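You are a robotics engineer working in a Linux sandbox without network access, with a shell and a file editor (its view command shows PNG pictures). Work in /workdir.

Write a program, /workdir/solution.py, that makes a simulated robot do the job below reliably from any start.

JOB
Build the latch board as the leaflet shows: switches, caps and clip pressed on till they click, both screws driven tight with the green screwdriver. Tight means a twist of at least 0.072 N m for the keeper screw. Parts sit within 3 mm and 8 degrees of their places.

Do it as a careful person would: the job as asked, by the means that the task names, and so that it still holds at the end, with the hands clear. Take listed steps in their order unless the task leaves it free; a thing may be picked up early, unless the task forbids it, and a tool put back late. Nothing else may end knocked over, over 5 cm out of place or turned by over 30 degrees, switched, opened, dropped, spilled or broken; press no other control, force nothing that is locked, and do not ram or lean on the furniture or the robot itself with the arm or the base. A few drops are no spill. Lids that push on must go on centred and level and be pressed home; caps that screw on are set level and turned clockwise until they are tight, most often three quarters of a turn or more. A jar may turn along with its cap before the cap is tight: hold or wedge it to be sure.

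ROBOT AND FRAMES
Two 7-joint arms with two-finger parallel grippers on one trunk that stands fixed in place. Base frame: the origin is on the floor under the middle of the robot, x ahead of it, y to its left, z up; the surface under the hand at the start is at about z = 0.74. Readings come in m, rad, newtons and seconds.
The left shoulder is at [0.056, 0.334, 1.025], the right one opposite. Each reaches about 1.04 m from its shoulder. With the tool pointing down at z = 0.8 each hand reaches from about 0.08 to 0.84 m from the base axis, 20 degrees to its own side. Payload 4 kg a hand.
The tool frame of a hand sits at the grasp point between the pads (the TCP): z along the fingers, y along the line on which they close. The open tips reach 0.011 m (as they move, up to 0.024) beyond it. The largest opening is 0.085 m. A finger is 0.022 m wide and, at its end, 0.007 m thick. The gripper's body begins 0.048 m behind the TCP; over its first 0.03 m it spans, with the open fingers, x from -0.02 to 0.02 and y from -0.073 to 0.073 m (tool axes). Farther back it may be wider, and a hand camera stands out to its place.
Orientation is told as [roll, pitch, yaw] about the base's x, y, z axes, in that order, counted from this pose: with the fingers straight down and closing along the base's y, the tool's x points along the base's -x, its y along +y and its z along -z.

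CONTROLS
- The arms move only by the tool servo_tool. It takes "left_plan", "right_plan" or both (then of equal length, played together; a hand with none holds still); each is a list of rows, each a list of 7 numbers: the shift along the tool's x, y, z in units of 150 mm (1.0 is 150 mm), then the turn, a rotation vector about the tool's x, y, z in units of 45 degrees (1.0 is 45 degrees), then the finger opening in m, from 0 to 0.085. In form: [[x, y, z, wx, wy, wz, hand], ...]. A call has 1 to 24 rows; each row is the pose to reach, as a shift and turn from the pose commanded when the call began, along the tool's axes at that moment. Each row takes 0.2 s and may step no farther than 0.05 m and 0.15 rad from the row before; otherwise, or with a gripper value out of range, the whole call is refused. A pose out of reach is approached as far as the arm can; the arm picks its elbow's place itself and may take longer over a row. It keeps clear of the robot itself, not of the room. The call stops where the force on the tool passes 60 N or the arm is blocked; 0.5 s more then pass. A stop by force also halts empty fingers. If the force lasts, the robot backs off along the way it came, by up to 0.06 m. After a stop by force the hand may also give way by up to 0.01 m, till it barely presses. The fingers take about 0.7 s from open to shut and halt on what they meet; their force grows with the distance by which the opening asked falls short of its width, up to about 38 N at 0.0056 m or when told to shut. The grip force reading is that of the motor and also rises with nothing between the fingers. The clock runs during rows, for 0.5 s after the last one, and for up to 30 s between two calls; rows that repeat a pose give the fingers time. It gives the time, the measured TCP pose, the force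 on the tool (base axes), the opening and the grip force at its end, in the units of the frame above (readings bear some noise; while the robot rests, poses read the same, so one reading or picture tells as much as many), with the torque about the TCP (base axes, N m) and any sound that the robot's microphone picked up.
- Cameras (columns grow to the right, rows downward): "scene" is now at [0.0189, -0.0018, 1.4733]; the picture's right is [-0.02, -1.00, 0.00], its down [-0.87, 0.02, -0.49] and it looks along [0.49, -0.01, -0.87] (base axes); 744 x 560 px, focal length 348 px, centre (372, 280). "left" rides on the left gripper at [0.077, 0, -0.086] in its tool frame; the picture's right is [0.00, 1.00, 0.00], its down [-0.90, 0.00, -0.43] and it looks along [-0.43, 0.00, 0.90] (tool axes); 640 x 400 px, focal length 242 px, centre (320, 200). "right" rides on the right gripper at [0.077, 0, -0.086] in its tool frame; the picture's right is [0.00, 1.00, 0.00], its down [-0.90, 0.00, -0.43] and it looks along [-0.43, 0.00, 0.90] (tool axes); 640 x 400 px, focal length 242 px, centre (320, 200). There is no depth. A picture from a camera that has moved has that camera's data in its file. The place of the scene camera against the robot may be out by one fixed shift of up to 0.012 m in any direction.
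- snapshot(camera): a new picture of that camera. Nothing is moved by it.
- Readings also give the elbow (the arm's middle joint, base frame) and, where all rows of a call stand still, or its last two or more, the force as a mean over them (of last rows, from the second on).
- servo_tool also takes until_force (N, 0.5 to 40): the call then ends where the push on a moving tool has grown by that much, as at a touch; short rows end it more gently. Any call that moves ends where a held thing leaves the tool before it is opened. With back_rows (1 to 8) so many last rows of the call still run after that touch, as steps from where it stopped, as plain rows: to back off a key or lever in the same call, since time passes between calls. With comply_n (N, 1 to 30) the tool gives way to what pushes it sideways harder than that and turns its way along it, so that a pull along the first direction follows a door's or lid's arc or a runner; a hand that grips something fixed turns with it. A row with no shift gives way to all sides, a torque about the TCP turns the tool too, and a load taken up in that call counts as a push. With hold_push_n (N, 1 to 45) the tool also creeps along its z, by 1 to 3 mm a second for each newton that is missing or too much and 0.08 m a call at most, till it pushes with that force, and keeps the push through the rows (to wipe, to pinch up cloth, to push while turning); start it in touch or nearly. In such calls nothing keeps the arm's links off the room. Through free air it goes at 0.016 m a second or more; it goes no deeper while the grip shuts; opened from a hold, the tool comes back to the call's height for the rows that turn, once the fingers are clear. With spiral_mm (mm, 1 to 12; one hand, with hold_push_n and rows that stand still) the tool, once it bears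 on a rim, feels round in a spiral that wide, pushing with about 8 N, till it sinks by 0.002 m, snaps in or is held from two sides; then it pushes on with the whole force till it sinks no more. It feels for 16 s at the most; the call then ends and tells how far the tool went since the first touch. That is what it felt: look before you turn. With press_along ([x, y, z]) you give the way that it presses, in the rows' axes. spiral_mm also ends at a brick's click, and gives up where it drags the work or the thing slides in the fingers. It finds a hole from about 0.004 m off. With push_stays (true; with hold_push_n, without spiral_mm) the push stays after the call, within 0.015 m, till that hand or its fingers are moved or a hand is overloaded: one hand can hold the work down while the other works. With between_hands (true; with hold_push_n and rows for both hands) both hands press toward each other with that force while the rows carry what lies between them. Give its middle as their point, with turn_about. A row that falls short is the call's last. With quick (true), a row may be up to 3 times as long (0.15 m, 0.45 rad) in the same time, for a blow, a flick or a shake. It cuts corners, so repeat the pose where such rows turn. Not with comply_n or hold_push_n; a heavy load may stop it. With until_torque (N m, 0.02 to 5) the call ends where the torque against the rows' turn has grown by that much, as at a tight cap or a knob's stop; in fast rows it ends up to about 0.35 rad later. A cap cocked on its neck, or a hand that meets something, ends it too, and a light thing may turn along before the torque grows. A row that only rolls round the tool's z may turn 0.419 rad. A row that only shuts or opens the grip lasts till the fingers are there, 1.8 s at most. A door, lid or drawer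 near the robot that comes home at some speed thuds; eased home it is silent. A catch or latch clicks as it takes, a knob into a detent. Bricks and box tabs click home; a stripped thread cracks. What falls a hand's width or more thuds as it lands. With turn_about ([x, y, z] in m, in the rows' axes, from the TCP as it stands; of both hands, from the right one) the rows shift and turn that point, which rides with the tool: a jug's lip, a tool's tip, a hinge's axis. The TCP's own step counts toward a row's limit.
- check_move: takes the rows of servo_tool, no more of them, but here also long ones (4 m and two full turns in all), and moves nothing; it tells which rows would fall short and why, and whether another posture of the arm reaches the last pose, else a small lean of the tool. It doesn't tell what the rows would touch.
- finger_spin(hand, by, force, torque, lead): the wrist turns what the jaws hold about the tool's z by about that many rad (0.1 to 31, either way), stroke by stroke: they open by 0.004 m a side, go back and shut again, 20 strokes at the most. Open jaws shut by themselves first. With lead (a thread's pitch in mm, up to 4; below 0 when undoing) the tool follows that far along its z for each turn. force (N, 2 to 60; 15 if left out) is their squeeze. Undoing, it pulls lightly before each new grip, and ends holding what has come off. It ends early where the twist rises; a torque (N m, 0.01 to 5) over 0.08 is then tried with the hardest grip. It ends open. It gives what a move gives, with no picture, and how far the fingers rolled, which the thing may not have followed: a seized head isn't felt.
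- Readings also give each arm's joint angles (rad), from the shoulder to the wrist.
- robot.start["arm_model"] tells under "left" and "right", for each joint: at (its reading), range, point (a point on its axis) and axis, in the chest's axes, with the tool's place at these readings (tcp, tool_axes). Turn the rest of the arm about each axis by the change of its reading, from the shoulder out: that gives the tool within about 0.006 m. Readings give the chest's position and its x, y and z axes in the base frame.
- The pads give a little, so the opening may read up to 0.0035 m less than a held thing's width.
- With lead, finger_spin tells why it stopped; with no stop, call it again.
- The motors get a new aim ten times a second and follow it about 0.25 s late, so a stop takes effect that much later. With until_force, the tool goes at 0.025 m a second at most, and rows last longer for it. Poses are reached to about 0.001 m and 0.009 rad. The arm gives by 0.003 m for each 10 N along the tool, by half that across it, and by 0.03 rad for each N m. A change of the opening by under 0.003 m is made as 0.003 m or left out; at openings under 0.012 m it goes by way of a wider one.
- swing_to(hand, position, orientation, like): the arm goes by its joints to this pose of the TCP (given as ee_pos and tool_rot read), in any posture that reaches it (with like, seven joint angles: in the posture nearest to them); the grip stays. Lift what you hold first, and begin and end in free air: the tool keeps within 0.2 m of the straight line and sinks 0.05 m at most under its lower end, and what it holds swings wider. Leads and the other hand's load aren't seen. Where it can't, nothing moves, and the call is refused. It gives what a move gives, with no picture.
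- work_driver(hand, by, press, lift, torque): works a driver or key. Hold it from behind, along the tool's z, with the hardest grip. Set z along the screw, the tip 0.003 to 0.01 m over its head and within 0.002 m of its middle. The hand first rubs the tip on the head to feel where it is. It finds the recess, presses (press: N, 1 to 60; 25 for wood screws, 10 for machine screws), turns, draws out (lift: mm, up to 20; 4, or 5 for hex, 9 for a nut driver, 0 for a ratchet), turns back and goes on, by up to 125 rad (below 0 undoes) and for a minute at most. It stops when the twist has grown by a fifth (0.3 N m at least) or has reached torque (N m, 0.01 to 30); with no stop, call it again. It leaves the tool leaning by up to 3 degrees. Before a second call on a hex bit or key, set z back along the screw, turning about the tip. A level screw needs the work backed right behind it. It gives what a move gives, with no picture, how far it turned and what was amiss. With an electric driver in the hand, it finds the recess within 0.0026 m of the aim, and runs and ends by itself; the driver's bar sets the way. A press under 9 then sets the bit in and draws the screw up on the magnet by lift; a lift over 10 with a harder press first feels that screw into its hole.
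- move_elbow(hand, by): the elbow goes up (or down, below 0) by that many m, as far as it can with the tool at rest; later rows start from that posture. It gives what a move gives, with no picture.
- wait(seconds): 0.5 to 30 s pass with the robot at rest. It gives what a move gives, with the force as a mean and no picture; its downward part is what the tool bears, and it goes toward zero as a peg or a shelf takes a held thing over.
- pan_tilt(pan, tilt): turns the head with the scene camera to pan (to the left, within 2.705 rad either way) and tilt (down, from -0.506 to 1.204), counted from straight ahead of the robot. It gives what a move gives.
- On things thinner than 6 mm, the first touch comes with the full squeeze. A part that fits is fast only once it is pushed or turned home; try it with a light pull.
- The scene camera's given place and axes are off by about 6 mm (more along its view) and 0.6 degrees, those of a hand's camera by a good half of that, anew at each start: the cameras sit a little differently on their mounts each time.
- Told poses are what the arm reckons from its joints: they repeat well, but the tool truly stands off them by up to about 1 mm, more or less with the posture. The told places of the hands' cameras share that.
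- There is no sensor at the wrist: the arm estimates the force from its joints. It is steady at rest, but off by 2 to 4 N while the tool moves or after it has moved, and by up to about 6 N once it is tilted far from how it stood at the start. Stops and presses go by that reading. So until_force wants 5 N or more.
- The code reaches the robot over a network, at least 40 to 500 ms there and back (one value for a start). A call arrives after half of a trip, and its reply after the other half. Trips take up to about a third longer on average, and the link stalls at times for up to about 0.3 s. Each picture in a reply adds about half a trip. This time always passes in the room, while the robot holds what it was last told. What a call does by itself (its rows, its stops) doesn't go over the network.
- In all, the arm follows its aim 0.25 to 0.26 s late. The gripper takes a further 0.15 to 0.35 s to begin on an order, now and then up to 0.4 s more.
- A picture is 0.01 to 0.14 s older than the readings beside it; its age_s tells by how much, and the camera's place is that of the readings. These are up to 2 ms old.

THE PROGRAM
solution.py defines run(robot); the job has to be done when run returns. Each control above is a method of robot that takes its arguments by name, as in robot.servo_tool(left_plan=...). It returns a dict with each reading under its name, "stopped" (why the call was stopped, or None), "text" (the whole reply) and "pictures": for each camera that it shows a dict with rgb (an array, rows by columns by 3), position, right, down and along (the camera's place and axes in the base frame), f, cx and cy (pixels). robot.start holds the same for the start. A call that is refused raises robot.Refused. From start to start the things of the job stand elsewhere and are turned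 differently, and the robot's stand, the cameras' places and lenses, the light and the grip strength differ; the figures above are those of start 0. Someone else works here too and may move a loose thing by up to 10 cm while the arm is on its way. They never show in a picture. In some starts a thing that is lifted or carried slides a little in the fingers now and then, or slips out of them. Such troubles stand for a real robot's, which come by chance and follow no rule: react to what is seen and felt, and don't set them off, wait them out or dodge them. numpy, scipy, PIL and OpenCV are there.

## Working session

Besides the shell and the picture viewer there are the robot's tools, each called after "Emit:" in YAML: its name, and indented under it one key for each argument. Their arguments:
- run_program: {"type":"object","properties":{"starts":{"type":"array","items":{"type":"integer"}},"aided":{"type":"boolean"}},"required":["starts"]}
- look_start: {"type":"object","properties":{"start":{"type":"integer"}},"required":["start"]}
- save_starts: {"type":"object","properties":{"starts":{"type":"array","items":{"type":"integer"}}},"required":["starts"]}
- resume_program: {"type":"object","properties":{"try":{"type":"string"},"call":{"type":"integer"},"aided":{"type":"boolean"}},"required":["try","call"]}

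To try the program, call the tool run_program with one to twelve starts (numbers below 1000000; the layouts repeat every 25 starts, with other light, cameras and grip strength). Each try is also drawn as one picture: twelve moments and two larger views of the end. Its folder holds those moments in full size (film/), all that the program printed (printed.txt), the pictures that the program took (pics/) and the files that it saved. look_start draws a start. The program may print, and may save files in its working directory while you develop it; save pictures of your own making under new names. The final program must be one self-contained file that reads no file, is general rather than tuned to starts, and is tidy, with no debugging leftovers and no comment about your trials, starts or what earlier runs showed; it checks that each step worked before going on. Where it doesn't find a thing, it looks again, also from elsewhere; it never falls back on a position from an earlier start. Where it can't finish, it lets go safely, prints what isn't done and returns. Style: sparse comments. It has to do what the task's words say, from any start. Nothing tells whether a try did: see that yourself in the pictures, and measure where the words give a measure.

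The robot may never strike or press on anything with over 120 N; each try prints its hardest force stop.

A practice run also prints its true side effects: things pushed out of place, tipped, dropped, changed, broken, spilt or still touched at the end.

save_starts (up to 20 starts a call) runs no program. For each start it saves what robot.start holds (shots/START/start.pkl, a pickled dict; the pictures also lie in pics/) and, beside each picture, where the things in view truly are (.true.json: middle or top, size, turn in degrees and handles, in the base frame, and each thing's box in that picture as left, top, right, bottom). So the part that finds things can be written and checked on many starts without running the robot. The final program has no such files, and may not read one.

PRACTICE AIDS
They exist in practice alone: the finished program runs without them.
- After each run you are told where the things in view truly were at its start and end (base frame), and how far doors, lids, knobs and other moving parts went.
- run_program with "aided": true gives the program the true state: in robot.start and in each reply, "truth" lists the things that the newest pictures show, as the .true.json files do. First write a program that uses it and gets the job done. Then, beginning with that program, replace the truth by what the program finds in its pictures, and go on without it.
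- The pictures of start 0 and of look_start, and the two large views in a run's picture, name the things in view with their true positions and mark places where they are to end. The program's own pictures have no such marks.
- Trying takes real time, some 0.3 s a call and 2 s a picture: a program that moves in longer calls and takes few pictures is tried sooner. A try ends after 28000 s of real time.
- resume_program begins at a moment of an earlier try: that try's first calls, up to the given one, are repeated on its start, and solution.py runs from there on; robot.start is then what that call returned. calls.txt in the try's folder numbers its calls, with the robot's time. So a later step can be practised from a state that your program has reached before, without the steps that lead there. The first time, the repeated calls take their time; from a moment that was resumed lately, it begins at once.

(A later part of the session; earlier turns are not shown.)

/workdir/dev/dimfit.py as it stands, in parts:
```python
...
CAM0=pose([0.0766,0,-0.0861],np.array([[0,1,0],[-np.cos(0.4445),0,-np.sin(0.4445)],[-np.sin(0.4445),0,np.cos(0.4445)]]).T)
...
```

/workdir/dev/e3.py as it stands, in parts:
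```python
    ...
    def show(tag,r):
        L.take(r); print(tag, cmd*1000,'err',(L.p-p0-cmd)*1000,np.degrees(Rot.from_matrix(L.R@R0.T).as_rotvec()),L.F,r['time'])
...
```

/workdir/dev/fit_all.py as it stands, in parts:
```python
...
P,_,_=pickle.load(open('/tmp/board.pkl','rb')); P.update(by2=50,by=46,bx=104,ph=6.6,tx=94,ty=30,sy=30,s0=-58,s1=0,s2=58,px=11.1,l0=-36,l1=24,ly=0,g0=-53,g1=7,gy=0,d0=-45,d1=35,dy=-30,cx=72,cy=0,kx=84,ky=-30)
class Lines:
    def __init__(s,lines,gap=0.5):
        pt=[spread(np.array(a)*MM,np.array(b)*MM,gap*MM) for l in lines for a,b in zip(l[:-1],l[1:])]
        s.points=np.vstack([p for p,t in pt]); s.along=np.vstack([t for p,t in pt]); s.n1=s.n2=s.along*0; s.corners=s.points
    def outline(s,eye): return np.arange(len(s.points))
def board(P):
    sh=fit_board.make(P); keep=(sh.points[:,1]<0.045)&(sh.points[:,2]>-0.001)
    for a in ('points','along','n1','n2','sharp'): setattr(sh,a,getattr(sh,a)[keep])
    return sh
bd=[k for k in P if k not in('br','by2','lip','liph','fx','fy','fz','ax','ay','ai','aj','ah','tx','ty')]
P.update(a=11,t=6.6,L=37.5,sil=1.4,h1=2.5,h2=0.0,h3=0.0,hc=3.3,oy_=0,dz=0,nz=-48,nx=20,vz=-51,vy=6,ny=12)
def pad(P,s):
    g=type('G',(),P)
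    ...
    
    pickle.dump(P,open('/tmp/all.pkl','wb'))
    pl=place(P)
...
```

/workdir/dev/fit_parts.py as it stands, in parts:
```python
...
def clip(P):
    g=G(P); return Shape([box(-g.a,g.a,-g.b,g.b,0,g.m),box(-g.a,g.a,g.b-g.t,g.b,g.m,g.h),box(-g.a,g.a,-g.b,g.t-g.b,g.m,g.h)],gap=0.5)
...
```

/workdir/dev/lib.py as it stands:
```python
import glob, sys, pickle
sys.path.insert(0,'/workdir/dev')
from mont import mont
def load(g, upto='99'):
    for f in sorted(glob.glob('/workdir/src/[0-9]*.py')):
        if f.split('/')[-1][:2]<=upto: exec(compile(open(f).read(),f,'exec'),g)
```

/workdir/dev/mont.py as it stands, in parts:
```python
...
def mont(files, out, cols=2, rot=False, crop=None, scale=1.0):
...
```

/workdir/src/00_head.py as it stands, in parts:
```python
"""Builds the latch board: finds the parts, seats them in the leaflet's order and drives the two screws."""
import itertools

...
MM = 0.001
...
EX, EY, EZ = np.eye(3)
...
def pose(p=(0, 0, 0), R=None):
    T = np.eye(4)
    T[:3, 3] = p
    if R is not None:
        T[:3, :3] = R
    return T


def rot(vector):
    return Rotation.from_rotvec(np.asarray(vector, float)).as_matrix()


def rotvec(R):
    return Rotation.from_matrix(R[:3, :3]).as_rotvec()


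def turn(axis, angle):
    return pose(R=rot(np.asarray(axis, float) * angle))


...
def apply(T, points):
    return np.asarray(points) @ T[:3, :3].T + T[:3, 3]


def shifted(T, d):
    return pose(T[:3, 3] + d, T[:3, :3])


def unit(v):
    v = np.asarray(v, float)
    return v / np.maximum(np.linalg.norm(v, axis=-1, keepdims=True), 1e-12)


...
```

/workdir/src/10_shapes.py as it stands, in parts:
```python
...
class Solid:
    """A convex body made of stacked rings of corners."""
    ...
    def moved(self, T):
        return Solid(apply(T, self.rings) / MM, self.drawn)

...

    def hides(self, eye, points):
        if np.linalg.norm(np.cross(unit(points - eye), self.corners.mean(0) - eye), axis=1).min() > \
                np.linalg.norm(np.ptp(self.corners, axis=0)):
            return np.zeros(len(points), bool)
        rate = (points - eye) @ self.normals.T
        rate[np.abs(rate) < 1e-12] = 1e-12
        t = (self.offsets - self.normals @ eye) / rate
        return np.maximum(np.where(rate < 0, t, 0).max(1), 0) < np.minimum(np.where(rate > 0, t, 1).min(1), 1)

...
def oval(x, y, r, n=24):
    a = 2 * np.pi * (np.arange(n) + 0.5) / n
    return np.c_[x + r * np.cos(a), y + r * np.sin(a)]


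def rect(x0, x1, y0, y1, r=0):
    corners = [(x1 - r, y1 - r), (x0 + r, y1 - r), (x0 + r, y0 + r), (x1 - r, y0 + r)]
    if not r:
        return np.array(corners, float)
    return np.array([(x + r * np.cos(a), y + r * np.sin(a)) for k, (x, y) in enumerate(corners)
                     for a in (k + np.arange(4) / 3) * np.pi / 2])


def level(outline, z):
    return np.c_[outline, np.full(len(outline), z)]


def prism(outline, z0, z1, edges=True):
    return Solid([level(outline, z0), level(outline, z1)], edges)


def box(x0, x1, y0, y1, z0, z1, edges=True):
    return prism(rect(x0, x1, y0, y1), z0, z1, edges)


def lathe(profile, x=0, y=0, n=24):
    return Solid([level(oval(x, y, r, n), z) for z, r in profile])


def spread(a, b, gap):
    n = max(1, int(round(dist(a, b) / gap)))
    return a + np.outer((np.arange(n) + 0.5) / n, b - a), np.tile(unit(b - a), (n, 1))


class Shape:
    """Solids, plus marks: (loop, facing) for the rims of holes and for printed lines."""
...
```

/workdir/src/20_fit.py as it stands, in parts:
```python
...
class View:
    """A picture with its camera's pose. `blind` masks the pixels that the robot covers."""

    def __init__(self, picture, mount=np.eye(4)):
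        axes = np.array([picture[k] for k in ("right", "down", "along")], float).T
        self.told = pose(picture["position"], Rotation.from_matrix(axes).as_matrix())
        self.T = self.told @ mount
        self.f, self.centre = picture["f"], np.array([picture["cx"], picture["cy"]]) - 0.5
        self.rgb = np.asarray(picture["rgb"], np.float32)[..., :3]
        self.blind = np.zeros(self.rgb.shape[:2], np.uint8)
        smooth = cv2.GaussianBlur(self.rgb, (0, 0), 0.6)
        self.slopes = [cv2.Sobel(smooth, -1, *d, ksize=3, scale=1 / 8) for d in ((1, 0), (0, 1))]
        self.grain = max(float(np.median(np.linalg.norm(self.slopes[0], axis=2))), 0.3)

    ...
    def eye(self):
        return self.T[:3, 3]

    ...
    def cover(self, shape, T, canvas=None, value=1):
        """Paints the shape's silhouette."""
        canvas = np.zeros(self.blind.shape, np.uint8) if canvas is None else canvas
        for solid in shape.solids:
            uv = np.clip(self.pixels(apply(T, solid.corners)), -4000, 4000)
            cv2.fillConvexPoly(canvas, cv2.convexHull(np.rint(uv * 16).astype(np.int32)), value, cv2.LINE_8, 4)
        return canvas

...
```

View /tmp/a.png

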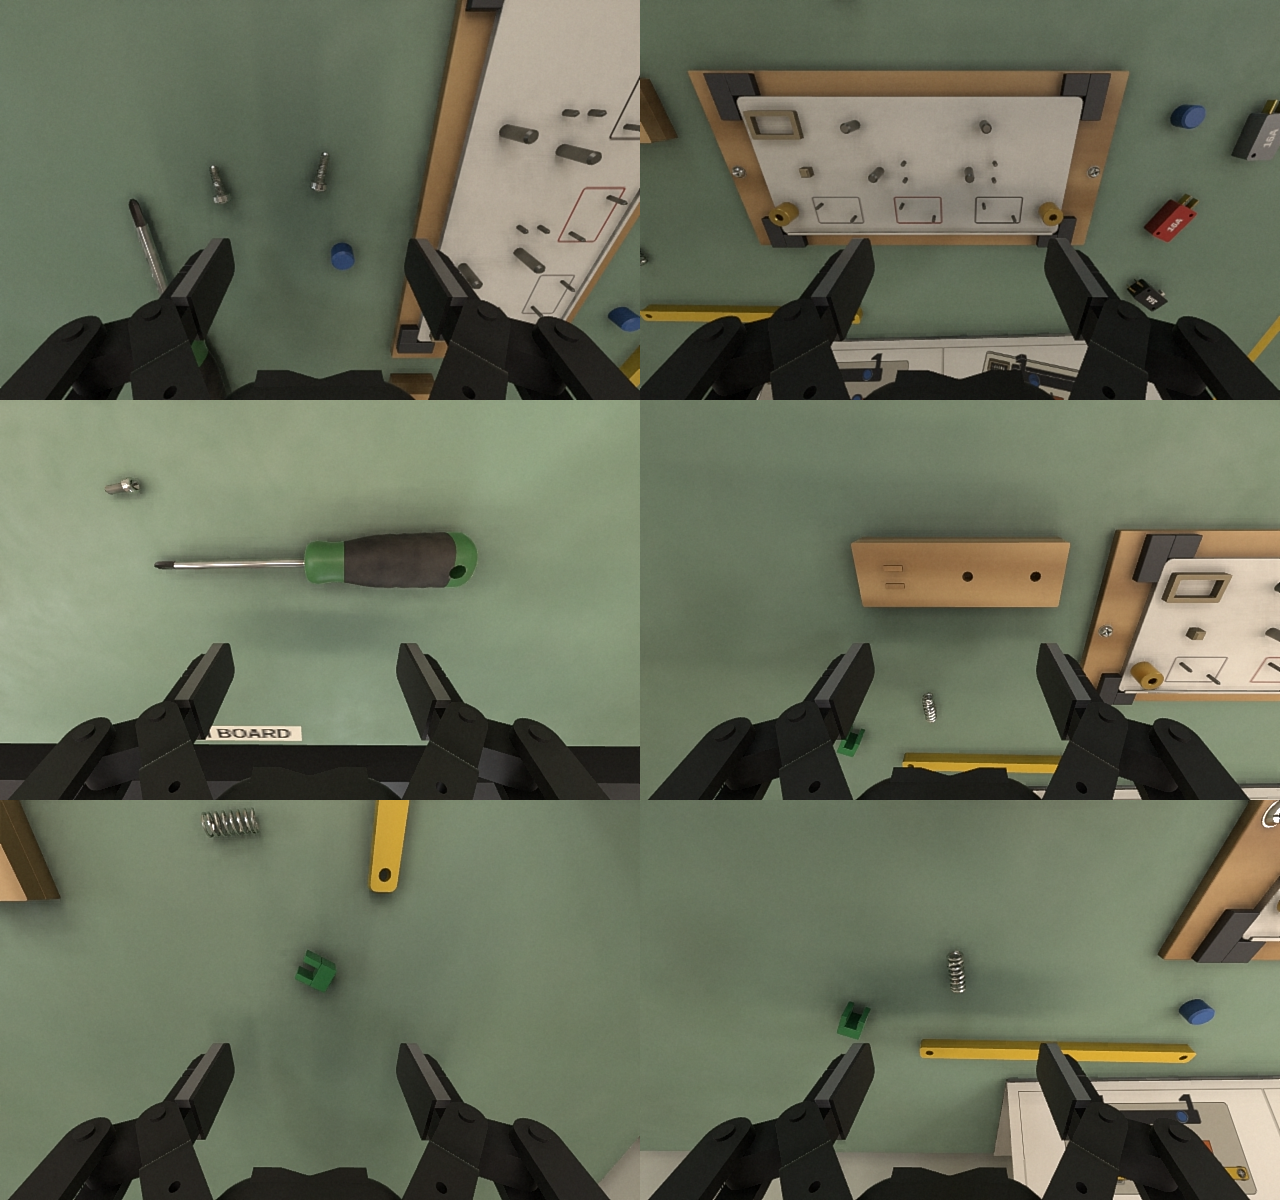

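```bash
cd /workdir/dev; cat > /tmp/m.py <<'E'
import sys; sys.path.insert(0,'/workdir/dev')
from dimfit import *
DOWN=np.diag([-1.,1,-1])
for i in range(12):
    s=pickle.load(open(f'/workdir/shots/{i}/start.pkl','rb'))
    out=''
    for a in ('left','right'):
        T=pose(s[a+'_ee_pos'],Rotation.from_euler('xyz',s[a+'_tool_rot']).as_matrix()@DOWN)
        v=View(s['pictures'][a]); M=inv(T)@v.told
        out+=f"{a} {(M[:3,3]*1000).round(1)} {(rotvec(M@inv(CAM0))/DEG).round(2)} f={v.f:.1f} {v.centre} "
    print(i,out, s['chest position'], s['pictures']['scene']['position'], s['pictures']['scene']['f'])
o=pickle.load(open('/workdir/runs/003_start0/e2.pkl','rb'))
for e in o[::3]:
    T=pose(e['p'],e['R']); v=View(e['pic']); print(e['arm'],((v.told[:3,3]-(T@CAM0)[:3,3])*1000).round(2),(rotvec(v.told@inv(T@CAM0))/DEG).round(2), e['p'], e['q'])
print(o[0]['pic'].keys(), o[0]['pic']['position'], o[0]['pic']['right'])
E
python /tmp/m.py; head -c 1500 /workdir/runs/004_start0/calls.txt
```

```text
0 left [ 76.1  -0.3 -86.5] [-0.05 -0.08  0.13] f=242.0 [319.5 199.5] right [ 76.   -0.1 -85.8] [-0.02 -0.07  0.12] f=242.0 [319.5 199.5]  [0.0, -0.0, 1.0248] [ 0.019 -0.002  1.473] 348.2
1 left [ 76.1  -0.4 -87. ] [ 0.02 -0.07 -0.06] f=242.0 [319.5 199.5] right [ 75.7  -0.3 -85.8] [-0.01  0.01  0.02] f=242.0 [319.5 199.5]  [0.0001, -0.0, 1.0248] [ 0.028 -0.014  1.484] 322.6
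2 left [ 76.5   0.8 -86.6] [ 0.03 -0.05 -0.09] f=242.0 [319.5 199.5] right [ 76.3   0.9 -85.6] [ 0.01  0.01 -0.1 ] f=242.0 [319.5 199.5]  [-0.0001, 0.0001, 1.0247] [0.027 0.017 1.484] 369.5
3 left [ 77.6  -0.1 -86.7] [-0.05 -0.07 -0.07] f=242.0 [319.5 199.5] right [ 77.7  -0.  -85.8] [-0.01 -0.01 -0.07] f=242.0 [319.5 199.5]  [-0.0, -0.0002, 1.0248] [0.026 0.016 1.483] 384.4
4 left [ 76.   -0.3 -86.4] [ 0.12 -0.01  0.02] f=242.0 [319.5 199.5] right [ 75.7  -0.3 -86.1] [ 0.05 -0.03 -0.06] f=242.0 [319.5 199.5]  [-0.0001, 0.0002, 1.0249] [0.027 0.006 1.482] 317.2
5 left [ 77.7  -0.8 -86.9] [ 0.01 -0.08 -0.02] f=242.0 [319.5 199.5] right [ 77.5  -0.9 -85.8] [ 0.04  0.   -0.05] f=242.0 [319.5 199.5]  [-0.0, -0.0001, 1.0248] [0.028 0.016 1.484] 317.4
6 left [ 75.7  -0.3 -86.7] [ 0.02 -0.02 -0.05] f=242.0 [319.5 199.5] right [ 75.5  -0.  -85.8] [ 0.08  0.05 -0.07] f=242.0 [319.5 199.5]  [-0.0002, 0.0001, 1.0248] [0.026 0.008 1.481] 320.0
7 left [ 77.4  -0.8 -86.6] [ 0.01 -0.03  0.09] f=242.0 [319.5 199.5] right [ 77.2  -1.1 -85.4] [-0.   -0.03  0.06] f=242.0 [319.5 199.5]  [-0.0001, -0.0001, 1.0248] [0.029 0.008 1.485] 294.6
8 left [ 76.6  -0.7 -86.1] [ 0.05 -0.05  0.  ] f=242.0 [319.5 199.5] right [ 76.7  -1.  -85.5] [ 0.02 -0.07 -0.04] f=242.0 [319.5 199.5]  [-0.0001, -0.0001, 1.0249] [ 0.026 -0.009  1.482] 313.8
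9 left [ 76.6   1.  -86.7] [ 0.01 -0.   -0.03] f=242.0 [319.5 199.5] right [ 76.9   0.9 -85.7] [-0.02  0.01 -0.09] f=242.0 [319.5 199.5]  [0.0001, -0.0001, 1.0247] [ 0.028 -0.001  1.483] 312.7
10 left [ 77.3   0.6 -86.8] [0.06 0.05 0.03] f=242.0 [319.5 199.5] right [ 77.3   0.6 -85.8] [0.02 0.02 0.05] f=242.0 [319.5 199.5]  [-0.0002, -0.0, 1.0248] [0.029 0.009 1.484] 354.1
11 left [ 76.3  -0.4 -86.4] [ 0.05 -0.05  0.02] f=242.0 [319.5 199.5] right [ 76.1  -0.5 -85.9] [ 0.07 -0.05 -0.03] f=242.0 [319.5 199.5]  [-0.0, -0.0, 1.0248] [ 0.025 -0.021  1.482] 363.7
left [ 0.56 -0.27  0.43] [ 0.03 -0.03 -0.03] [0.329 0.281 0.84 ] [-0.663  0.6   -1.162  2.325  0.862  0.752  2.012]
left [ 0.77 -0.05  0.15] [ 0.   -0.02 -0.09] [0.33 0.28 0.84] [-0.665  0.606 -1.162  2.321  0.86   0.752  2.016]
left [ 0.25 -0.38  0.09] [-0.01 -0.1  -0.07] [0.452 0.225 0.78 ] [-0.342  0.892 -0.946  1.96   0.993  0.853  1.972]
left [ 1.09 -0.33  0.35] [-0.01 -0.07 -0.17] [0.417 0.189 0.779] [ 0.602  0.623  0.318  2.068 -0.382  0.506 -1.578]
left [ 0.79 -0.53  0.32] [ 0.08 -0.09 -0.  ] [0.542 0.436 0.779] [-0.571  0.859 -0.579  1.658  0.6    0.812  1.3  ]
left [ 0.74 -0.45  0.29] [ 0.11 -0.09 -0.2 ] [0.508 0.335 0.779] [-0.367  0.78  -0.538  1.824  0.585  0.705  1.063]
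left [ 0.24 -0.3   0.67] [ 0.02 -0.18 -0.15] [0.617 0.265 0.779] [ 0.309  0.894  0.347  1.415 -0.337  0.895 -1.438]
left [ 0.6  -1.07  0.4 ] [ 0.05 -0.06 -0.15] [0.653 0.299 0.78 ] [-0.318  1.1   -0.82   1.239  0.805  1.129  2.585]
left [ 0.63 -0.47  0.65] [ 0.09 -0.04 -0.21] [0.647 0.264 0.78 ] [ 0.021  0.942 -0.173  1.269  0.168  0.944 -0.218]
left [ 0.94  0.03 -0.01] [0.09 0.04 0.04] [0.493 0.093 0.78 ] [ 0.367  0.775 -0.208  1.676  0.222  0.71  -0.681]
left [ 0.41 -0.55  0.32] [ 0.05  0.02 -0.04] [0.665 0.099 0.821] [ 0.052  1.183 -0.951  0.918  0.876  1.372  2.37 ]
left [0.6  0.57 0.45] [-0.04 -0.06  0.03] [0.645 0.079 0.82 ] [ 0.403  0.983  0.     1.011  0.002  1.148 -1.969]
left [ 1.11 -0.6   0.6 ] [ 0.11 -0.01  0.07] [0.644 0.171 0.794] [-0.052  1.072 -0.726  1.162  0.689  1.15   0.89 ]
right [ 0.49 -0.28  0.08] [ 0.03 -0.04 -0.03] [ 0.38  -0.35   0.839] [-0.707  0.545 -0.876  2.19   0.674  0.7    2.501]
right [ 0.4  -0.14 -0.4 ] [ 0.11 -0.08 -0.13] [ 0.38  -0.35   0.839] [-0.717  0.548 -0.881  2.187  0.668  0.698  2.512]
right [ 0.95 -0.23  0.15] [-0.04  0.05 -0.19] [ 0.605 -0.18   0.79 ] [ 0.07   0.904 -0.368  1.381  0.363  0.922  1.045]
right [ 1.27 -0.5  -0.8 ] [0.09 0.18 0.01] [0.429 0.005 0.816] [ 1.03   0.738  0.475  1.655 -0.417  0.848 -1.955]
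right [ 0.47  0.1  -0.08] [ 0.02 -0.07 -0.1 ] [ 0.465 -0.03   0.815] [ 0.182  0.883 -0.792  1.59   0.716  0.986  1.932]
right [ 1.08 -0.03 -0.43] [-0.07 -0.03 -0.03] [ 0.669 -0.169  0.771] [ 0.347  0.864  0.066  1.559  0.154  0.389 -0.449]
right [ 0.46 -0.14 -0.41] [ 0.13  0.01 -0.23] [ 0.778 -0.236  0.792] [-0.119  1.159 -0.712  0.974  0.836  0.99   2.581]
right [ 1.09 -0.59 -0.02] [ 0.05  0.14 -0.13] [0.653 0.02  0.813] [ 0.312  1.11  -0.7    0.981  0.813  1.131  2.173]
dict_keys(['position', 'right', 'down', 'along', 'f', 'cx', 'cy', 'age_s', 'rgb']) [0.253 0.281 0.927] [ 0.001  1.    -0.001]
1 3.8 s servo_tool
2 4.1 s snapshot
3 6.0 s wait
4 7.8 s servo_tool
5 8.7 s servo_tool
6 9.7 s servo_tool
7 10.7 s servo_tool
8 11.7 s servo_tool
9 12.7 s servo_tool
10 13.6 s servo_tool
11 14.6 s servo_tool
12 15.6 s servo_tool
13 16.6 s servo_tool
14 17.6 s servo_tool
15 18.5 s servo_tool
16 19.5 s servo_tool
17 20.5 s servo_tool
18 21.5 s servo_tool
19 22.5 s servo_tool
20 23.5 s servo_tool
21 24.8 s wait
22 26.6 s wait
23 27.5 s servo_tool
24 28.8 s wait
25 30.6 s wait
26 31.6 s servo_tool
27 32.9 s wait
28 34.6 s wait
29 35.6 s servo_tool
30 36.9 s wait
31 38.7 s wait
32 39.7 s servo_tool
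33 41.0 s wait
34 42.8 s wait
35 43.9 s servo_tool
36 45.2 s wait
37 47.0 s wait
38 48.1 s servo_tool
39 49.4 s wait
40 51.2 s wait
41 52.2 s servo_tool
42 52.5 s snapshot
43 54.4 s wait
44 54.7 s snapshot
45 58.0 s servo_tool
46 58.3 s snapshot
47 60.2 s wait
48 60.5 s snapshot
49 63.9 s servo_tool
50 64.1 s snapshot
51 66.1 s wait
52 66.3 s snapshot
53 66.8 s check_move
54 67.1 s check_move
55 77.4 s swing_to
56 80.2 s servo_tool
57 83.3 s servo_tool
58 86.5 s servo_tool
59 88.3 s wait
60 89.7 s servo_tool
61 91.1 s servo_tool
62 92.5 s servo_tool
63 95.3 s servo_tool
64 98.5 s servo_tool
65 101.8 s servo_tool
66 103.6 s wait
67 105.0 s servo_tool
68 106.4 s servo_tool
69 107.7 s servo_tool
70 110.5 s servo_tool
71 113.7 s servo_tool
72 116.8 s servo_tool
73 118.6 s wait
74 120.0 s servo_tool
75 121.4 s servo_tool
76 122.8 s servo_tool
77 125.6 s servo_tool
78 131.9 s servo_tool
79 13
```

```bash
cd /workdir; cat > src/30_models.py <<'E'


# ---------------------------------------------------------------- the things of the job

def at(x, y, z=0, yaw=0):
    return pose(np.array([x, y, z]) * MM, rot(EZ * yaw * DEG))


def hole(x, y, r, z):
    return level(oval(x, y, r, 16), z), EZ


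def board_shape():
    solids = [prism(rect(-104, 104, -46, 50, 4), -4, 0), box(69, 75, -3, 3, 0, 5)]
    marks = []
    for x in (-58, 0, 58):
        solids += [prism(oval(x + s * 11.1, 30 - s * 5.15, 1.25, 16), 0, 6.6) for s in (-1, 1)]
        marks += [(level(rect(x - 16.5 - w, x + 16.5 + w, 19.5 - w, 40.5 + w, 1.5 + w), 0.01), EZ) for w in (-0.7, 0.7)]
    for x in (-94, 94):
        solids.append(prism(oval(x, 30, 6.85), 0, 11))
        marks.append(hole(x, 30, 2.74, 11))
    solids += [prism(oval(x, y, 3), 0, 15) for x, y in POSTS]
    solids += [prism(oval(x, y, 1.4, 16), 0, 4.5) for x in (-53, 7) for y in (-5.8, 5.8)]
    solids += [box(69.2, 98.8, y, y + 3.1, 0, 4) for y in (-38.5, -24.6)]
    solids += [box(x, x + 3.1, -35.4, -24.6, 0, 4) for x in (69.2, 95.7)]
    shape = Shape(solids, marks)
    return shape.only((shape.points[:, 1] < 45 * MM) & (shape.points[:, 2] > -MM))


def slide_shape():
    solids = [prism(rect(-66, 66, -8, 8, 2), 0, 9)]
    for x in (-58.6, 51.7):
        barb = np.array([(3.3, -26), (11.3, -19.8), (11.3, -18.3), (3.3, -18.3)]) + [x, 0]
        solids += [box(x - 3.3, x + 3.3, -26, -8, 0, 9), prism(barb, 0, 9)]
    return Shape(solids, [(level(rect(x - 4.1, x + 4.1, -3.3, 3.3), 9), EZ) for x in (-45, 35)])


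POSTS = [(-36, 0), (24, 0), (-45, -30), (35, -30)]
BOARD = board_shape()
FIXTURE = Shape([box(-129, 129, -61, 61, -10, -4)] + [
    box(*sorted((a * 90, a * 119)), *sorted((b * 35, b * 61)), -4, 3) for a in (-1, 1) for b in (-1, 1)], gap=3)
SWITCH = Shape([prism(rect(-14.6, 14.6, -8.6, 8.6, 1.5), 0, 10), box(-8.9, -6, -11.05, -8.6, 3.5, 6.5),
                box(14.6, 22.5, -4.4, -3.6, 2.8, 7.4), box(14.6, 22.5, 3.6, 4.4, 2.8, 7.4)],
               [hole(-11.1, 5.15, 1.4, 10), hole(11.1, -5.15, 1.4, 10)], 0.5)
LEVER = Shape([prism(oval(0, 0, 8, 32), 0, 8.8), box(-33, 0, -3.5, 3.5, 0, 8.8), box(-33, -26, 3.5, 16, 0, 8.8)],
              [hole(0, 0, 3.35, 8.8)], 0.5)
SLIDE = slide_shape()
CAP = Shape([lathe([(0, 7), (8.8, 7), (10, 5.8)], n=32)], gap=0.5)
CLIP = Shape([box(-7, 7, -7, 7, 0, 9), box(-7, 7, 3.8, 7, 9, 18), box(-7, 7, -7, -3.8, 9, 18)], gap=0.5)
SPRING = Shape([lathe([(-11, 4.9), (11, 4.9)]).moved(turn(EY, np.pi / 2))], gap=0.5)
BAR = Shape([prism(rect(-101, 101, -6.2, 6.2, 2.5), 0, 8)], [hole(-94, 0, 2.65, 8), hole(94, 0, 2.65, 8)])
SCREW = Shape([lathe([(-16, 1.9), (0, 1.9)], n=16), lathe([(0, 4), (3.2, 4), (4.2, 3)])], gap=0.4)
REST = Shape([box(-55, 55, -18, 18, 0, 18)], gap=2)
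E
python - <<'E'
import re
p='/workdir/src/10_shapes.py'
s=open(p).read()
s=s.replace('''    def hides(self, eye, points):
        points = points + 0.25''','''    def only(self, keep):
        for name in ("points", "along", "n1", "n2", "sharp"):
            setattr(self, name, getattr(self, name)[keep])
        return self

    def depth(self, points):
        return np.max([s.depth(points) for s in self.solids], 0)

    def hides(self, eye, points):
        points = points + 0.25''')
open(p,'w').write(s)
E
cd dev; cat > /tmp/m.py <<'E'
import sys; sys.path.insert(0,'/workdir/dev')
from dimfit import *
P=pickle.load(open('/tmp/all.pkl','rb')); print({k:round(v,2) for k,v in P.items() if not k.startswith('_')})
o=pickle.load(open('/workdir/runs/003_start0/e2.pkl','rb'))
print(repr(o[0]['pic']['position']), o[0]['pic']['right'].tolist() if hasattr(o[0]['pic']['right'],'tolist') else o[0]['pic']['right'], o[0]['pic']['position'][0])
ims=[(np.clip(o[k]['pic']['rgb']/255,0,1)**.5*255).astype('u1') for k in range(6)]
mont(ims,'/tmp/a.png',2,crop=(0,170,640,400))
E
python /tmp/m.py
```

```text
{'bx': np.float64(103.89), 'by': np.float64(46.11), 'br': 4, 's0': np.float64(-57.87), 's1': np.float64(0.23), 's2': np.float64(58.31), 'sy': np.float64(29.94), 'px': np.float64(11.13), 'py': np.float64(5.11), 'pr': np.float64(1.21), 'ph': np.float64(6.48), 'ox': np.float64(16.53), 'oy': np.float64(10.51), 'ow': np.float64(0.71), 'tx': 94, 'ty': 30, 'tr': np.float64(6.79), 'th': np.float64(11.07), 'thr': np.float64(2.74), 'l0': np.float64(-35.91), 'l1': np.float64(24.18), 'ly': np.float64(-0.03), 'lr': np.float64(2.91), 'lh': np.float64(14.7), 'g0': np.float64(-52.9), 'g1': np.float64(7.16), 'gy': np.float64(-0.05), 'gd': np.float64(5.81), 'gr': np.float64(1.38), 'gh': np.float64(4.48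), 'd0': np.float64(-44.9), 'd1': np.float64(35.22), 'dy': np.float64(-30.06), 'dr': np.float64(2.92), 'dh': np.float64(14.87), 'cx': np.float64(72.22), 'cy': np.float64(-0.04), 'cw': np.float64(3.03), 'ch': np.float64(4.82), 'kx': np.float64(84.2), 'ky': np.float64(-30.07), 'ka': np.float64(14.84), 'kb': np.float64(8.47), 'kw': np.float64(3.14), 'kh': np.float64(3.92), 'lip': np.float64(1.58), 'liph': np.float64(0.53), 'fx': 129, 'fy': 61, 'fz': -4, 'ax': 118.5, 'ay': 61, 'ai': 90, 'aj': 35, 'ah': 3, 'by2': 50, 'a': 11, 't': np.float64(6.42), 'L': np.float64(37.47), 'sil': np.float64(1.4), 'h1': 2.5, 'h2': 0.0, 'h3': 0.0, 'hc': np.float64(3.67), 'oy_': np.float64(0.14), 'dz': 0, 'nz': -48, 'nx': 20, 'vz': -51, 'vy': 6, 'ny': 12, 'leftx': np.float64(-2.18), 'lefty': np.float64(0.21), 'leftz': np.float64(1.47), 'leftu': np.float64(-0.04), 'leftv': np.float64(0.15), 'leftw': np.float64(-0.1), 'rightx': np.float64(3.37), 'righty': np.float64(2.58), 'rightz': np.float64(-2.58), 'rightu': np.float64(0.27), 'rightv': np.float64(-0.17), 'rightw': np.float64(0.14), 'Bleftx': np.float64(-0.19), 'Blefty': np.float64(-0.36), 'Bleftz': np.float64(0.32), 'Bleftu': np.float64(0.29), 'Bleftv': np.float64(-0.02), 'Bleftw': np.float64(-0.11), 'Brightx': np.float64(-1.63), 'Brighty': np.float64(0.05), 'Brightz': np.float64(-0.45), 'Brightu': np.float64(0.25), 'Brightv': np.float64(-0.04), 'Brightw': np.float64(-0.22)}
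array([0.253, 0.281, 0.927]) [0.0006, 1.0, -0.0014] 0.2529
```

View /tmp/a.png

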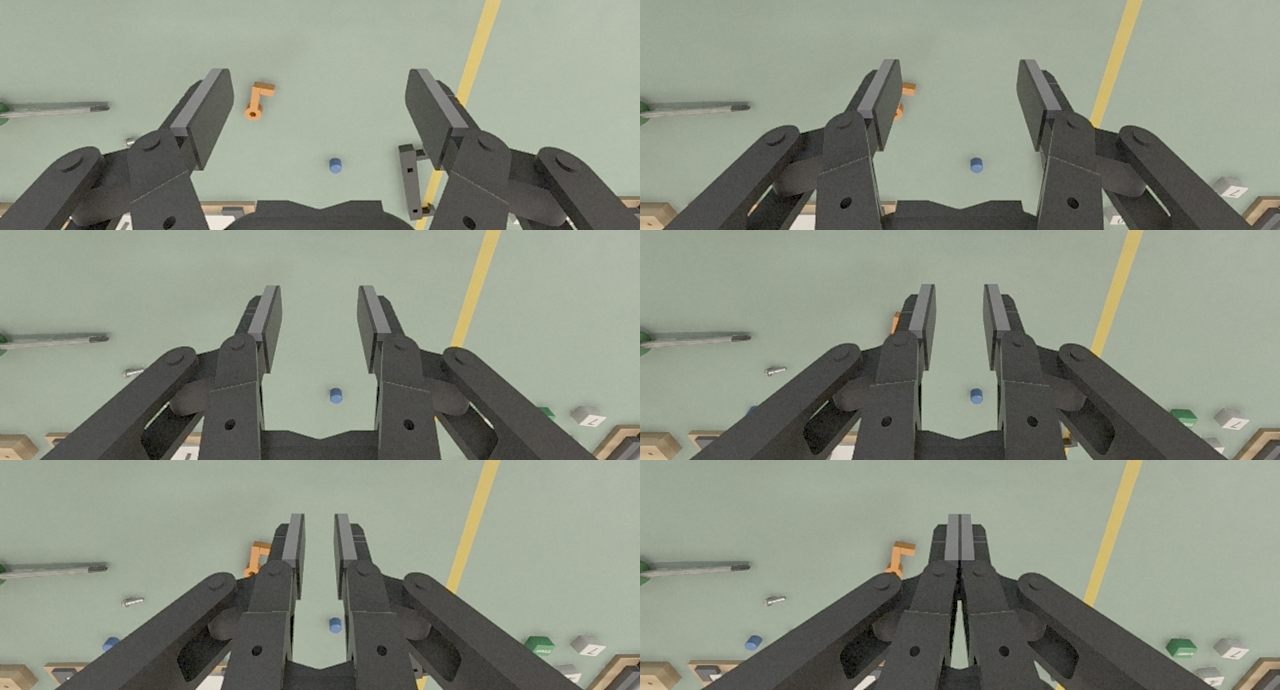

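```bash
cd /workdir; cat >> src/30_models.py <<'E'


# ---------------------------------------------------------------- the gripper (tool axes)

DOWN = np.diag([-1.0, 1.0, -1.0])
CAMERA = pose([0.0766, 0, -0.0861], rot(-0.4445 * EY) @ rot(np.pi / 2 * EZ))
WIDE = 0.085
PAD = 0.011


def tip_depth(opening):
    """How far the fingertips reach beyond the TCP."""
    return np.sqrt(0.0575 ** 2 - (opening / 2 - 0.0057) ** 2) - 0.033


@functools.lru_cache(None)
def gripper_shape(mm):
    y, z = mm / 2 + 0.14, tip_depth(mm * MM) / MM
    solids = [lathe([(-350, 46), (-143, 46)], n=12), lathe([(-143, 38), (-72, 38)], n=12),
              box(55, 100, -23, 23, -120, -74), box(-20, 20, -32, 32, -72, -47)]
    for s in (-1, 1):
        for rings in ([(z - 37.5, 11, y, y + 6.5), (z, 11, y, y + 6.5)],
                      [(z - 38, 8, y + 5, y + 19), (z - 12, 7.5, y + 5, y + 14), (z - 3, 6, y + 5, y + 8)],
                      [(-72, 20, 5, y + 12), (z - 50, 19.5, y + 3, y + 19), (z - 38, 19, y + 6, y + 19)],
                      [(-74, 14, 30, 62 + y / 5), (z - 44, 13.5, y + 18, y + 36)]):
            solids.append(Solid([level(rect(-x, x, *sorted((s * a, s * b))), h) for h, x, a, b in rings]))
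    return Shape(solids, gap=3)


def gripper(opening):
    return gripper_shape(int(round(np.clip(opening, 0, WIDE) / MM)))


def pad_lines(opening):
    """The edges of the pads that the hand's camera sees."""
    y, z = opening / MM / 2 + 0.14, tip_depth(opening) / MM
    lines = [((8, 0, 0), (-8, 0, 0)), ((-11, 0, -5), (-11, 0, -36.5)), ((11, 0.6, -3.67), (11, 5.8, -3.67)),
             ((11, 6.42, -4), (11, 6.42, -12)), ((11, 1.4, -4), (11, 1.4, -36.5)), ((11, 2, -37.5), (11, 4.5, -37.5)),
             ((-11, 0.3, -37.5), (-11, 1.5, -37.5))]
    return Lines([(np.array(line) + [0, y, z]) * [1, s, 1] for line in lines for s in (-1, 1)])
E
python - <<'E'
p='/workdir/src/10_shapes.py'
s=open(p).read()
s+='''

class Lines:
    """Edges that always show."""

    def __init__(self, lines):
        self.points, self.along = (np.vstack(k) for k in zip(*(spread(a * MM, b * MM, 0.5 * MM) for a, b in lines)))
        self.corners = self.points

    def outline(self, eye):
        return np.arange(len(self.points))
'''
open(p,'w').write(s)
p='/workdir/src/00_head.py'
s=open(p).read()
s=s.replace('import itertools','import functools\nimport itertools')
open(p,'w').write(s)
p='/workdir/src/20_fit.py'
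s=open(p).read()
s=s.replace('''    def __init__(self, picture, mount=np.eye(4)):
        axes = np.array([picture[k] for k in ("right", "down", "along")], float).T
        self.told = pose(picture["position"], Rotation.from_matrix(axes).as_matrix())
        self.T = self.told @ mount
''','''    def __init__(self, picture, T=None):
        axes = np.array([picture[k] for k in ("right", "down", "along")], float).T
        self.T = pose(picture["position"], Rotation.from_matrix(axes).as_matrix()) if T is None else T
''')
open(p,'w').write(s)
E
cd dev; cat > /tmp/m.py <<'E'
import sys; sys.path.insert(0,'/workdir/dev')
from dimfit import *
load(globals(),'30')
print(CAMERA-CAM0)
o=pickle.load(open('/workdir/runs/003_start0/e2.pkl','rb'))
ims=[]
for k,M in ((0,(-2.2,.2,1.5)),(3,(-2.2,.2,1.5)),(40,(3.4,2.6,-2.6)),(43,(3.4,2.6,-2.6))):
    v=View(o[k]['pic'],shifted(CAMERA,np.array(M)*MM)); g=gripper(o[k]['w'])
    g2=Shape(g.solids[3:]); m=v.cover(g2,np.eye(4))
    im=(np.clip(o[k]['pic']['rgb']/255,0,1)**.5*255).astype('u1'); im[(m>0)&(cv2.erode(m,None)==0)]=(255,0,0); ims.append(im)
mont(ims,'/tmp/a.png',2,crop=(0,170,640,400),scale=1.3)
E
python /tmp/m.py
```

```text
[[ 0.  0.  0.  0.]
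 [-0.  0.  0.  0.]
 [ 0.  0. -0.  0.]
 [ 0.  0.  0.  0.]]
```

View /tmp/a.png

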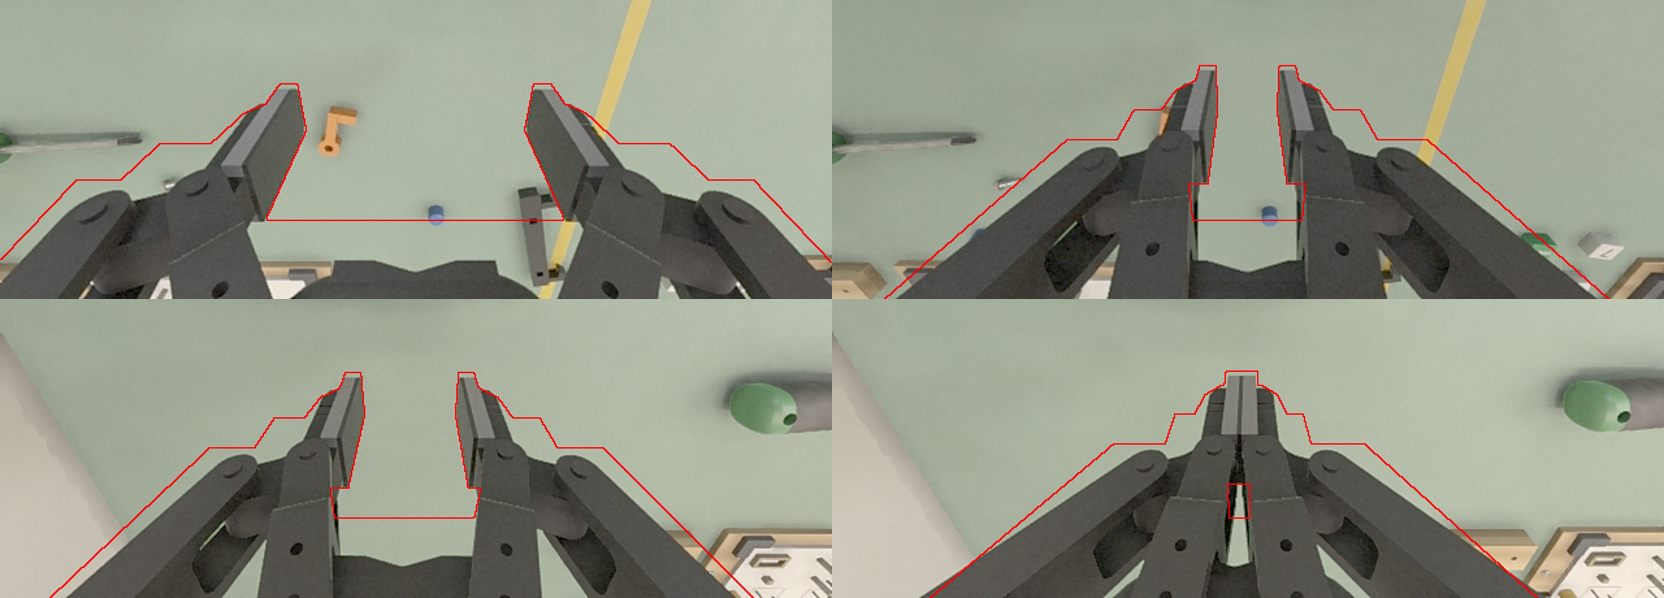

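```bash
cd /workdir; python - <<'E'
p='/workdir/src/30_models.py'
s=open(p).read()
s=s.replace("[(-72, 20, 5, y + 12), (z - 50, 19.5, y + 3, y + 19), (z - 38, 19, y + 6, y + 19)]","[(-72, 20, 5, y + 12), (z - 50, 19.5, y + 3, y + 19), (z - 38, 15, y + 5, y + 15)]")
s=s.replace("(z - 44, 13.5, y + 18, y + 36)","(z - 46, 13.5, y + 18, y + 35)")
open(p,'w').write(s)
E
cd dev; cat > /tmp/m.py <<'E'
import sys; sys.path.insert(0,'/workdir/dev')
from dimfit import *
load(globals(),'30')
o=pickle.load(open('/workdir/runs/003_start0/e2.pkl','rb'))
s=pickle.load(open('/workdir/shots/0/start.pkl','rb'))
def fk(m,q):
    T=np.eye(4); pts=[]
    for p,a,d in zip(m['point'],m['axis'],np.array(q)-m['at']):
        pts.append(apply(T,p)); T=T@pose(p)@turn(unit(a),d)@pose(-np.array(p))
    return T@pose(m['tcp'],np.array(m['tool_axes']).T), np.array(pts)
def about(a,b,ax): return np.arctan2(np.sum(np.cross(a,b)*ax,-1),np.sum(a*b,-1))
def posture(side,T,sw):
    S=np.array([0.058,0.334*side,1.025]); z=T[...,:3,2]; W=T[...,:3,3]-0.3105*z
    d=np.linalg.norm(W-S,axis=-1,keepdims=True); u=(W-S)/d
    al=np.clip((d*d+.4208**2-.3143**2)/(2*d),0,.4208); up=unit(EZ-u*u[...,2:]); out=np.cross(up,u)*side
    E=S+u*al+np.sqrt(.4208**2-al**2)*(up*np.cos(sw)+out*np.sin(sw))
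    f=unit(W-E); n4=np.cross(up*np.cos(sw)+out*np.sin(sw),u); n6=unit(np.cross(f,z))
    return d[0],about(n4,n6,f),np.arccos(f@z),about(n6,T[...,:3,1],z),up,out
for e in o[4::2]:
    side=1 if e['arm']=='left' else -1
    T=pose(e['p'],e['R']); F,pts=fk(s['arm_model'][e['arm']],e['q'])
    d,q5,q6,q7,up,out=posture(side,T,0); el=pts[3]-pts[1]; sw=np.arctan2(el@out,el@up)
    d,q5,q6,q7,up,out=posture(side,T,sw)
    print(e['arm'],((F[:3,3]+s['chest position']-e['p'])*1000).round(1),'sw',round(sw/DEG),round(d,3),e['q'][3:],np.round([q5,q6,q7],2),np.round(posture(side,T,0.35)[1:4],2))
E
python /tmp/m.py
```

```text
left [ 0.3 -0.  -0.1] sw 35 0.303 [2.321 0.862 0.757 2.005] [ 0.84  0.78 -1.16] [ 0.59  0.61 -0.85]
left [-0.1 -0.7 -0.2] sw 40 0.415 [1.96  0.993 0.853 1.972] [ 0.98  0.87 -1.18] [ 0.61  0.63 -0.84]
left [ 0.1  0.  -0.3] sw 5 0.349 [ 2.199  0.173  0.386 -0.478] [0.19 0.4  2.63] [0.73 0.52 2.09]
left [ 0.1 -0.5  0.2] sw -11 0.49 [ 1.721 -0.307  0.709 -1.236] [-0.29  0.71  1.88] [0.52 0.77 1.19]
left [-0.2  0.1 -0.2] sw 25 0.5 [1.658 0.6   0.812 1.3  ] [ 0.61  0.83 -1.86] [ 0.5   0.78 -1.77]
left [ 0.3 -0.3 -0.1] sw 42 0.489 [1.695 0.927 0.963 2.332] [ 0.93  0.98 -0.83] [ 0.52  0.76 -0.51]
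left [0.4 0.3 0.2] sw 5 0.421 [ 1.958  0.152  0.534 -0.206] [0.17 0.54 2.91] [0.61 0.64 2.5 ]
left [ 0.  -0.3 -0.3] sw -15 0.568 [ 1.415 -0.337  0.895 -1.438] [-0.32  0.9   1.68] [0.45 0.93 1.12]
left [-0.3  0.3 -0.4] sw 23 0.564 [1.405 0.478 0.925 1.236] [ 0.49  0.94 -1.93] [ 0.44  0.92 -1.89]
left [-0.9 -0.3 -0.2] sw 44 0.664 [0.894 0.785 1.276 2.686] [ 0.8   1.29 -0.47] [ 0.38  1.18 -0.29]
left [ 0.3 -0.5  0.2] sw 9 0.597 [ 1.269  0.168  0.944 -0.218] [0.18 0.96 2.91] [0.41 0.99 2.75]
left [-0.2 -0.6 -0.2] sw -9 0.547 [ 1.504 -0.225  0.822 -1.916] [-0.21  0.83  1.21] [0.46 0.88 0.69]
left [-0.4 -0.6  0.1] sw 27 0.519 [1.595 0.621 0.859 0.661] [ 0.63  0.87 -2.49] [ 0.49  0.82 -2.39]
left [ 0.3 -0.1  0.7] sw 50 0.66 [0.918 0.876 1.372 2.37 ] [ 0.88  1.39 -0.78] [ 0.37  1.23 -0.55]
left [0.3 0.5 0.3] sw 18 0.622 [ 1.143  0.332  1.101 -0.593] [0.34 1.11 2.54] [0.38 1.12 2.51]
left [-0.1 -0.2 -0.3] sw 1 0.633 [ 1.098 -0.002  1.059 -1.93 ] [0.01 1.07 1.2 ] [0.39 1.11 0.98]
left [ 0.9 -0.3  0.3] sw 37 0.616 [1.162 0.689 1.15  0.89 ] [ 0.7   1.17 -2.26] [ 0.4   1.07 -2.09]
right [-0.1 -0.1  0.1] sw 26 0.346 [2.187 0.663 0.702 2.519] [-0.66  0.71  0.65] [-0.54  0.66  0.52]
right [-0.7 -0.5 -0.3] sw 26 0.345 [2.189 0.667 0.702 2.522] [-0.67  0.71  0.65] [-0.55  0.66  0.52]
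right [ 0.  0. -0.] sw 26 0.346 [2.187 0.668 0.698 2.512] [-0.67  0.71  0.66] [-0.55  0.66  0.53]
right [ 0.5 -0.2  0.5] sw 36 0.618 [1.157 0.696 1.141 2.417] [-0.7   1.16  0.73] [-0.4   1.06  0.56]
right [-0.3  0.1  0.2] sw -1 0.552 [ 1.477 -0.04   0.843 -0.316] [ 0.03  0.85 -2.81] [-0.45  0.91 -2.45]
right [ 0.1 -0.7 -0.5] sw -18 0.512 [ 1.655 -0.417  0.848 -1.955] [ 0.41  0.86 -1.17] [-0.46  0.87 -0.45]
right [-0.2  0.9  0.3] sw 15 0.471 [1.782 0.367 0.75  0.625] [-0.37  0.76  2.53] [-0.49  0.8   2.63]
right [ 0.3 -0.5 -0.1] sw 36 0.628 [1.105 0.878 0.946 2.395] [-0.89  0.97  0.76] [-0.56  0.85  0.6 ]
right [-0.2 -0.7 -0.6] sw -2 0.532 [ 1.559  0.154  0.389 -0.449] [-0.18  0.4  -2.66] [-0.93  0.57 -2.1 ]
right [ 0.5 -0.1  0.4] sw 28 0.7 [0.63  0.485 1.337 1.323] [-0.51  1.35  1.83] [-0.36  1.33  1.78]
right [ 0.  -0.4 -0.3] sw 38 0.681 [0.785 0.843 1.103 2.447] [-0.86  1.12  0.7 ] [-0.52  1.04  0.58]
right [ 0.6 -0.4  0.6] sw 36 0.651 [0.981 0.813 1.131 2.173] [-0.82  1.15  0.97] [-0.52  1.06  0.84]
right [-0.1  0.9  0.3] sw -5 0.594 [ 1.295  0.086  0.735 -0.691] [-0.1   0.75 -2.43] [-0.69  0.86 -2.06]
```

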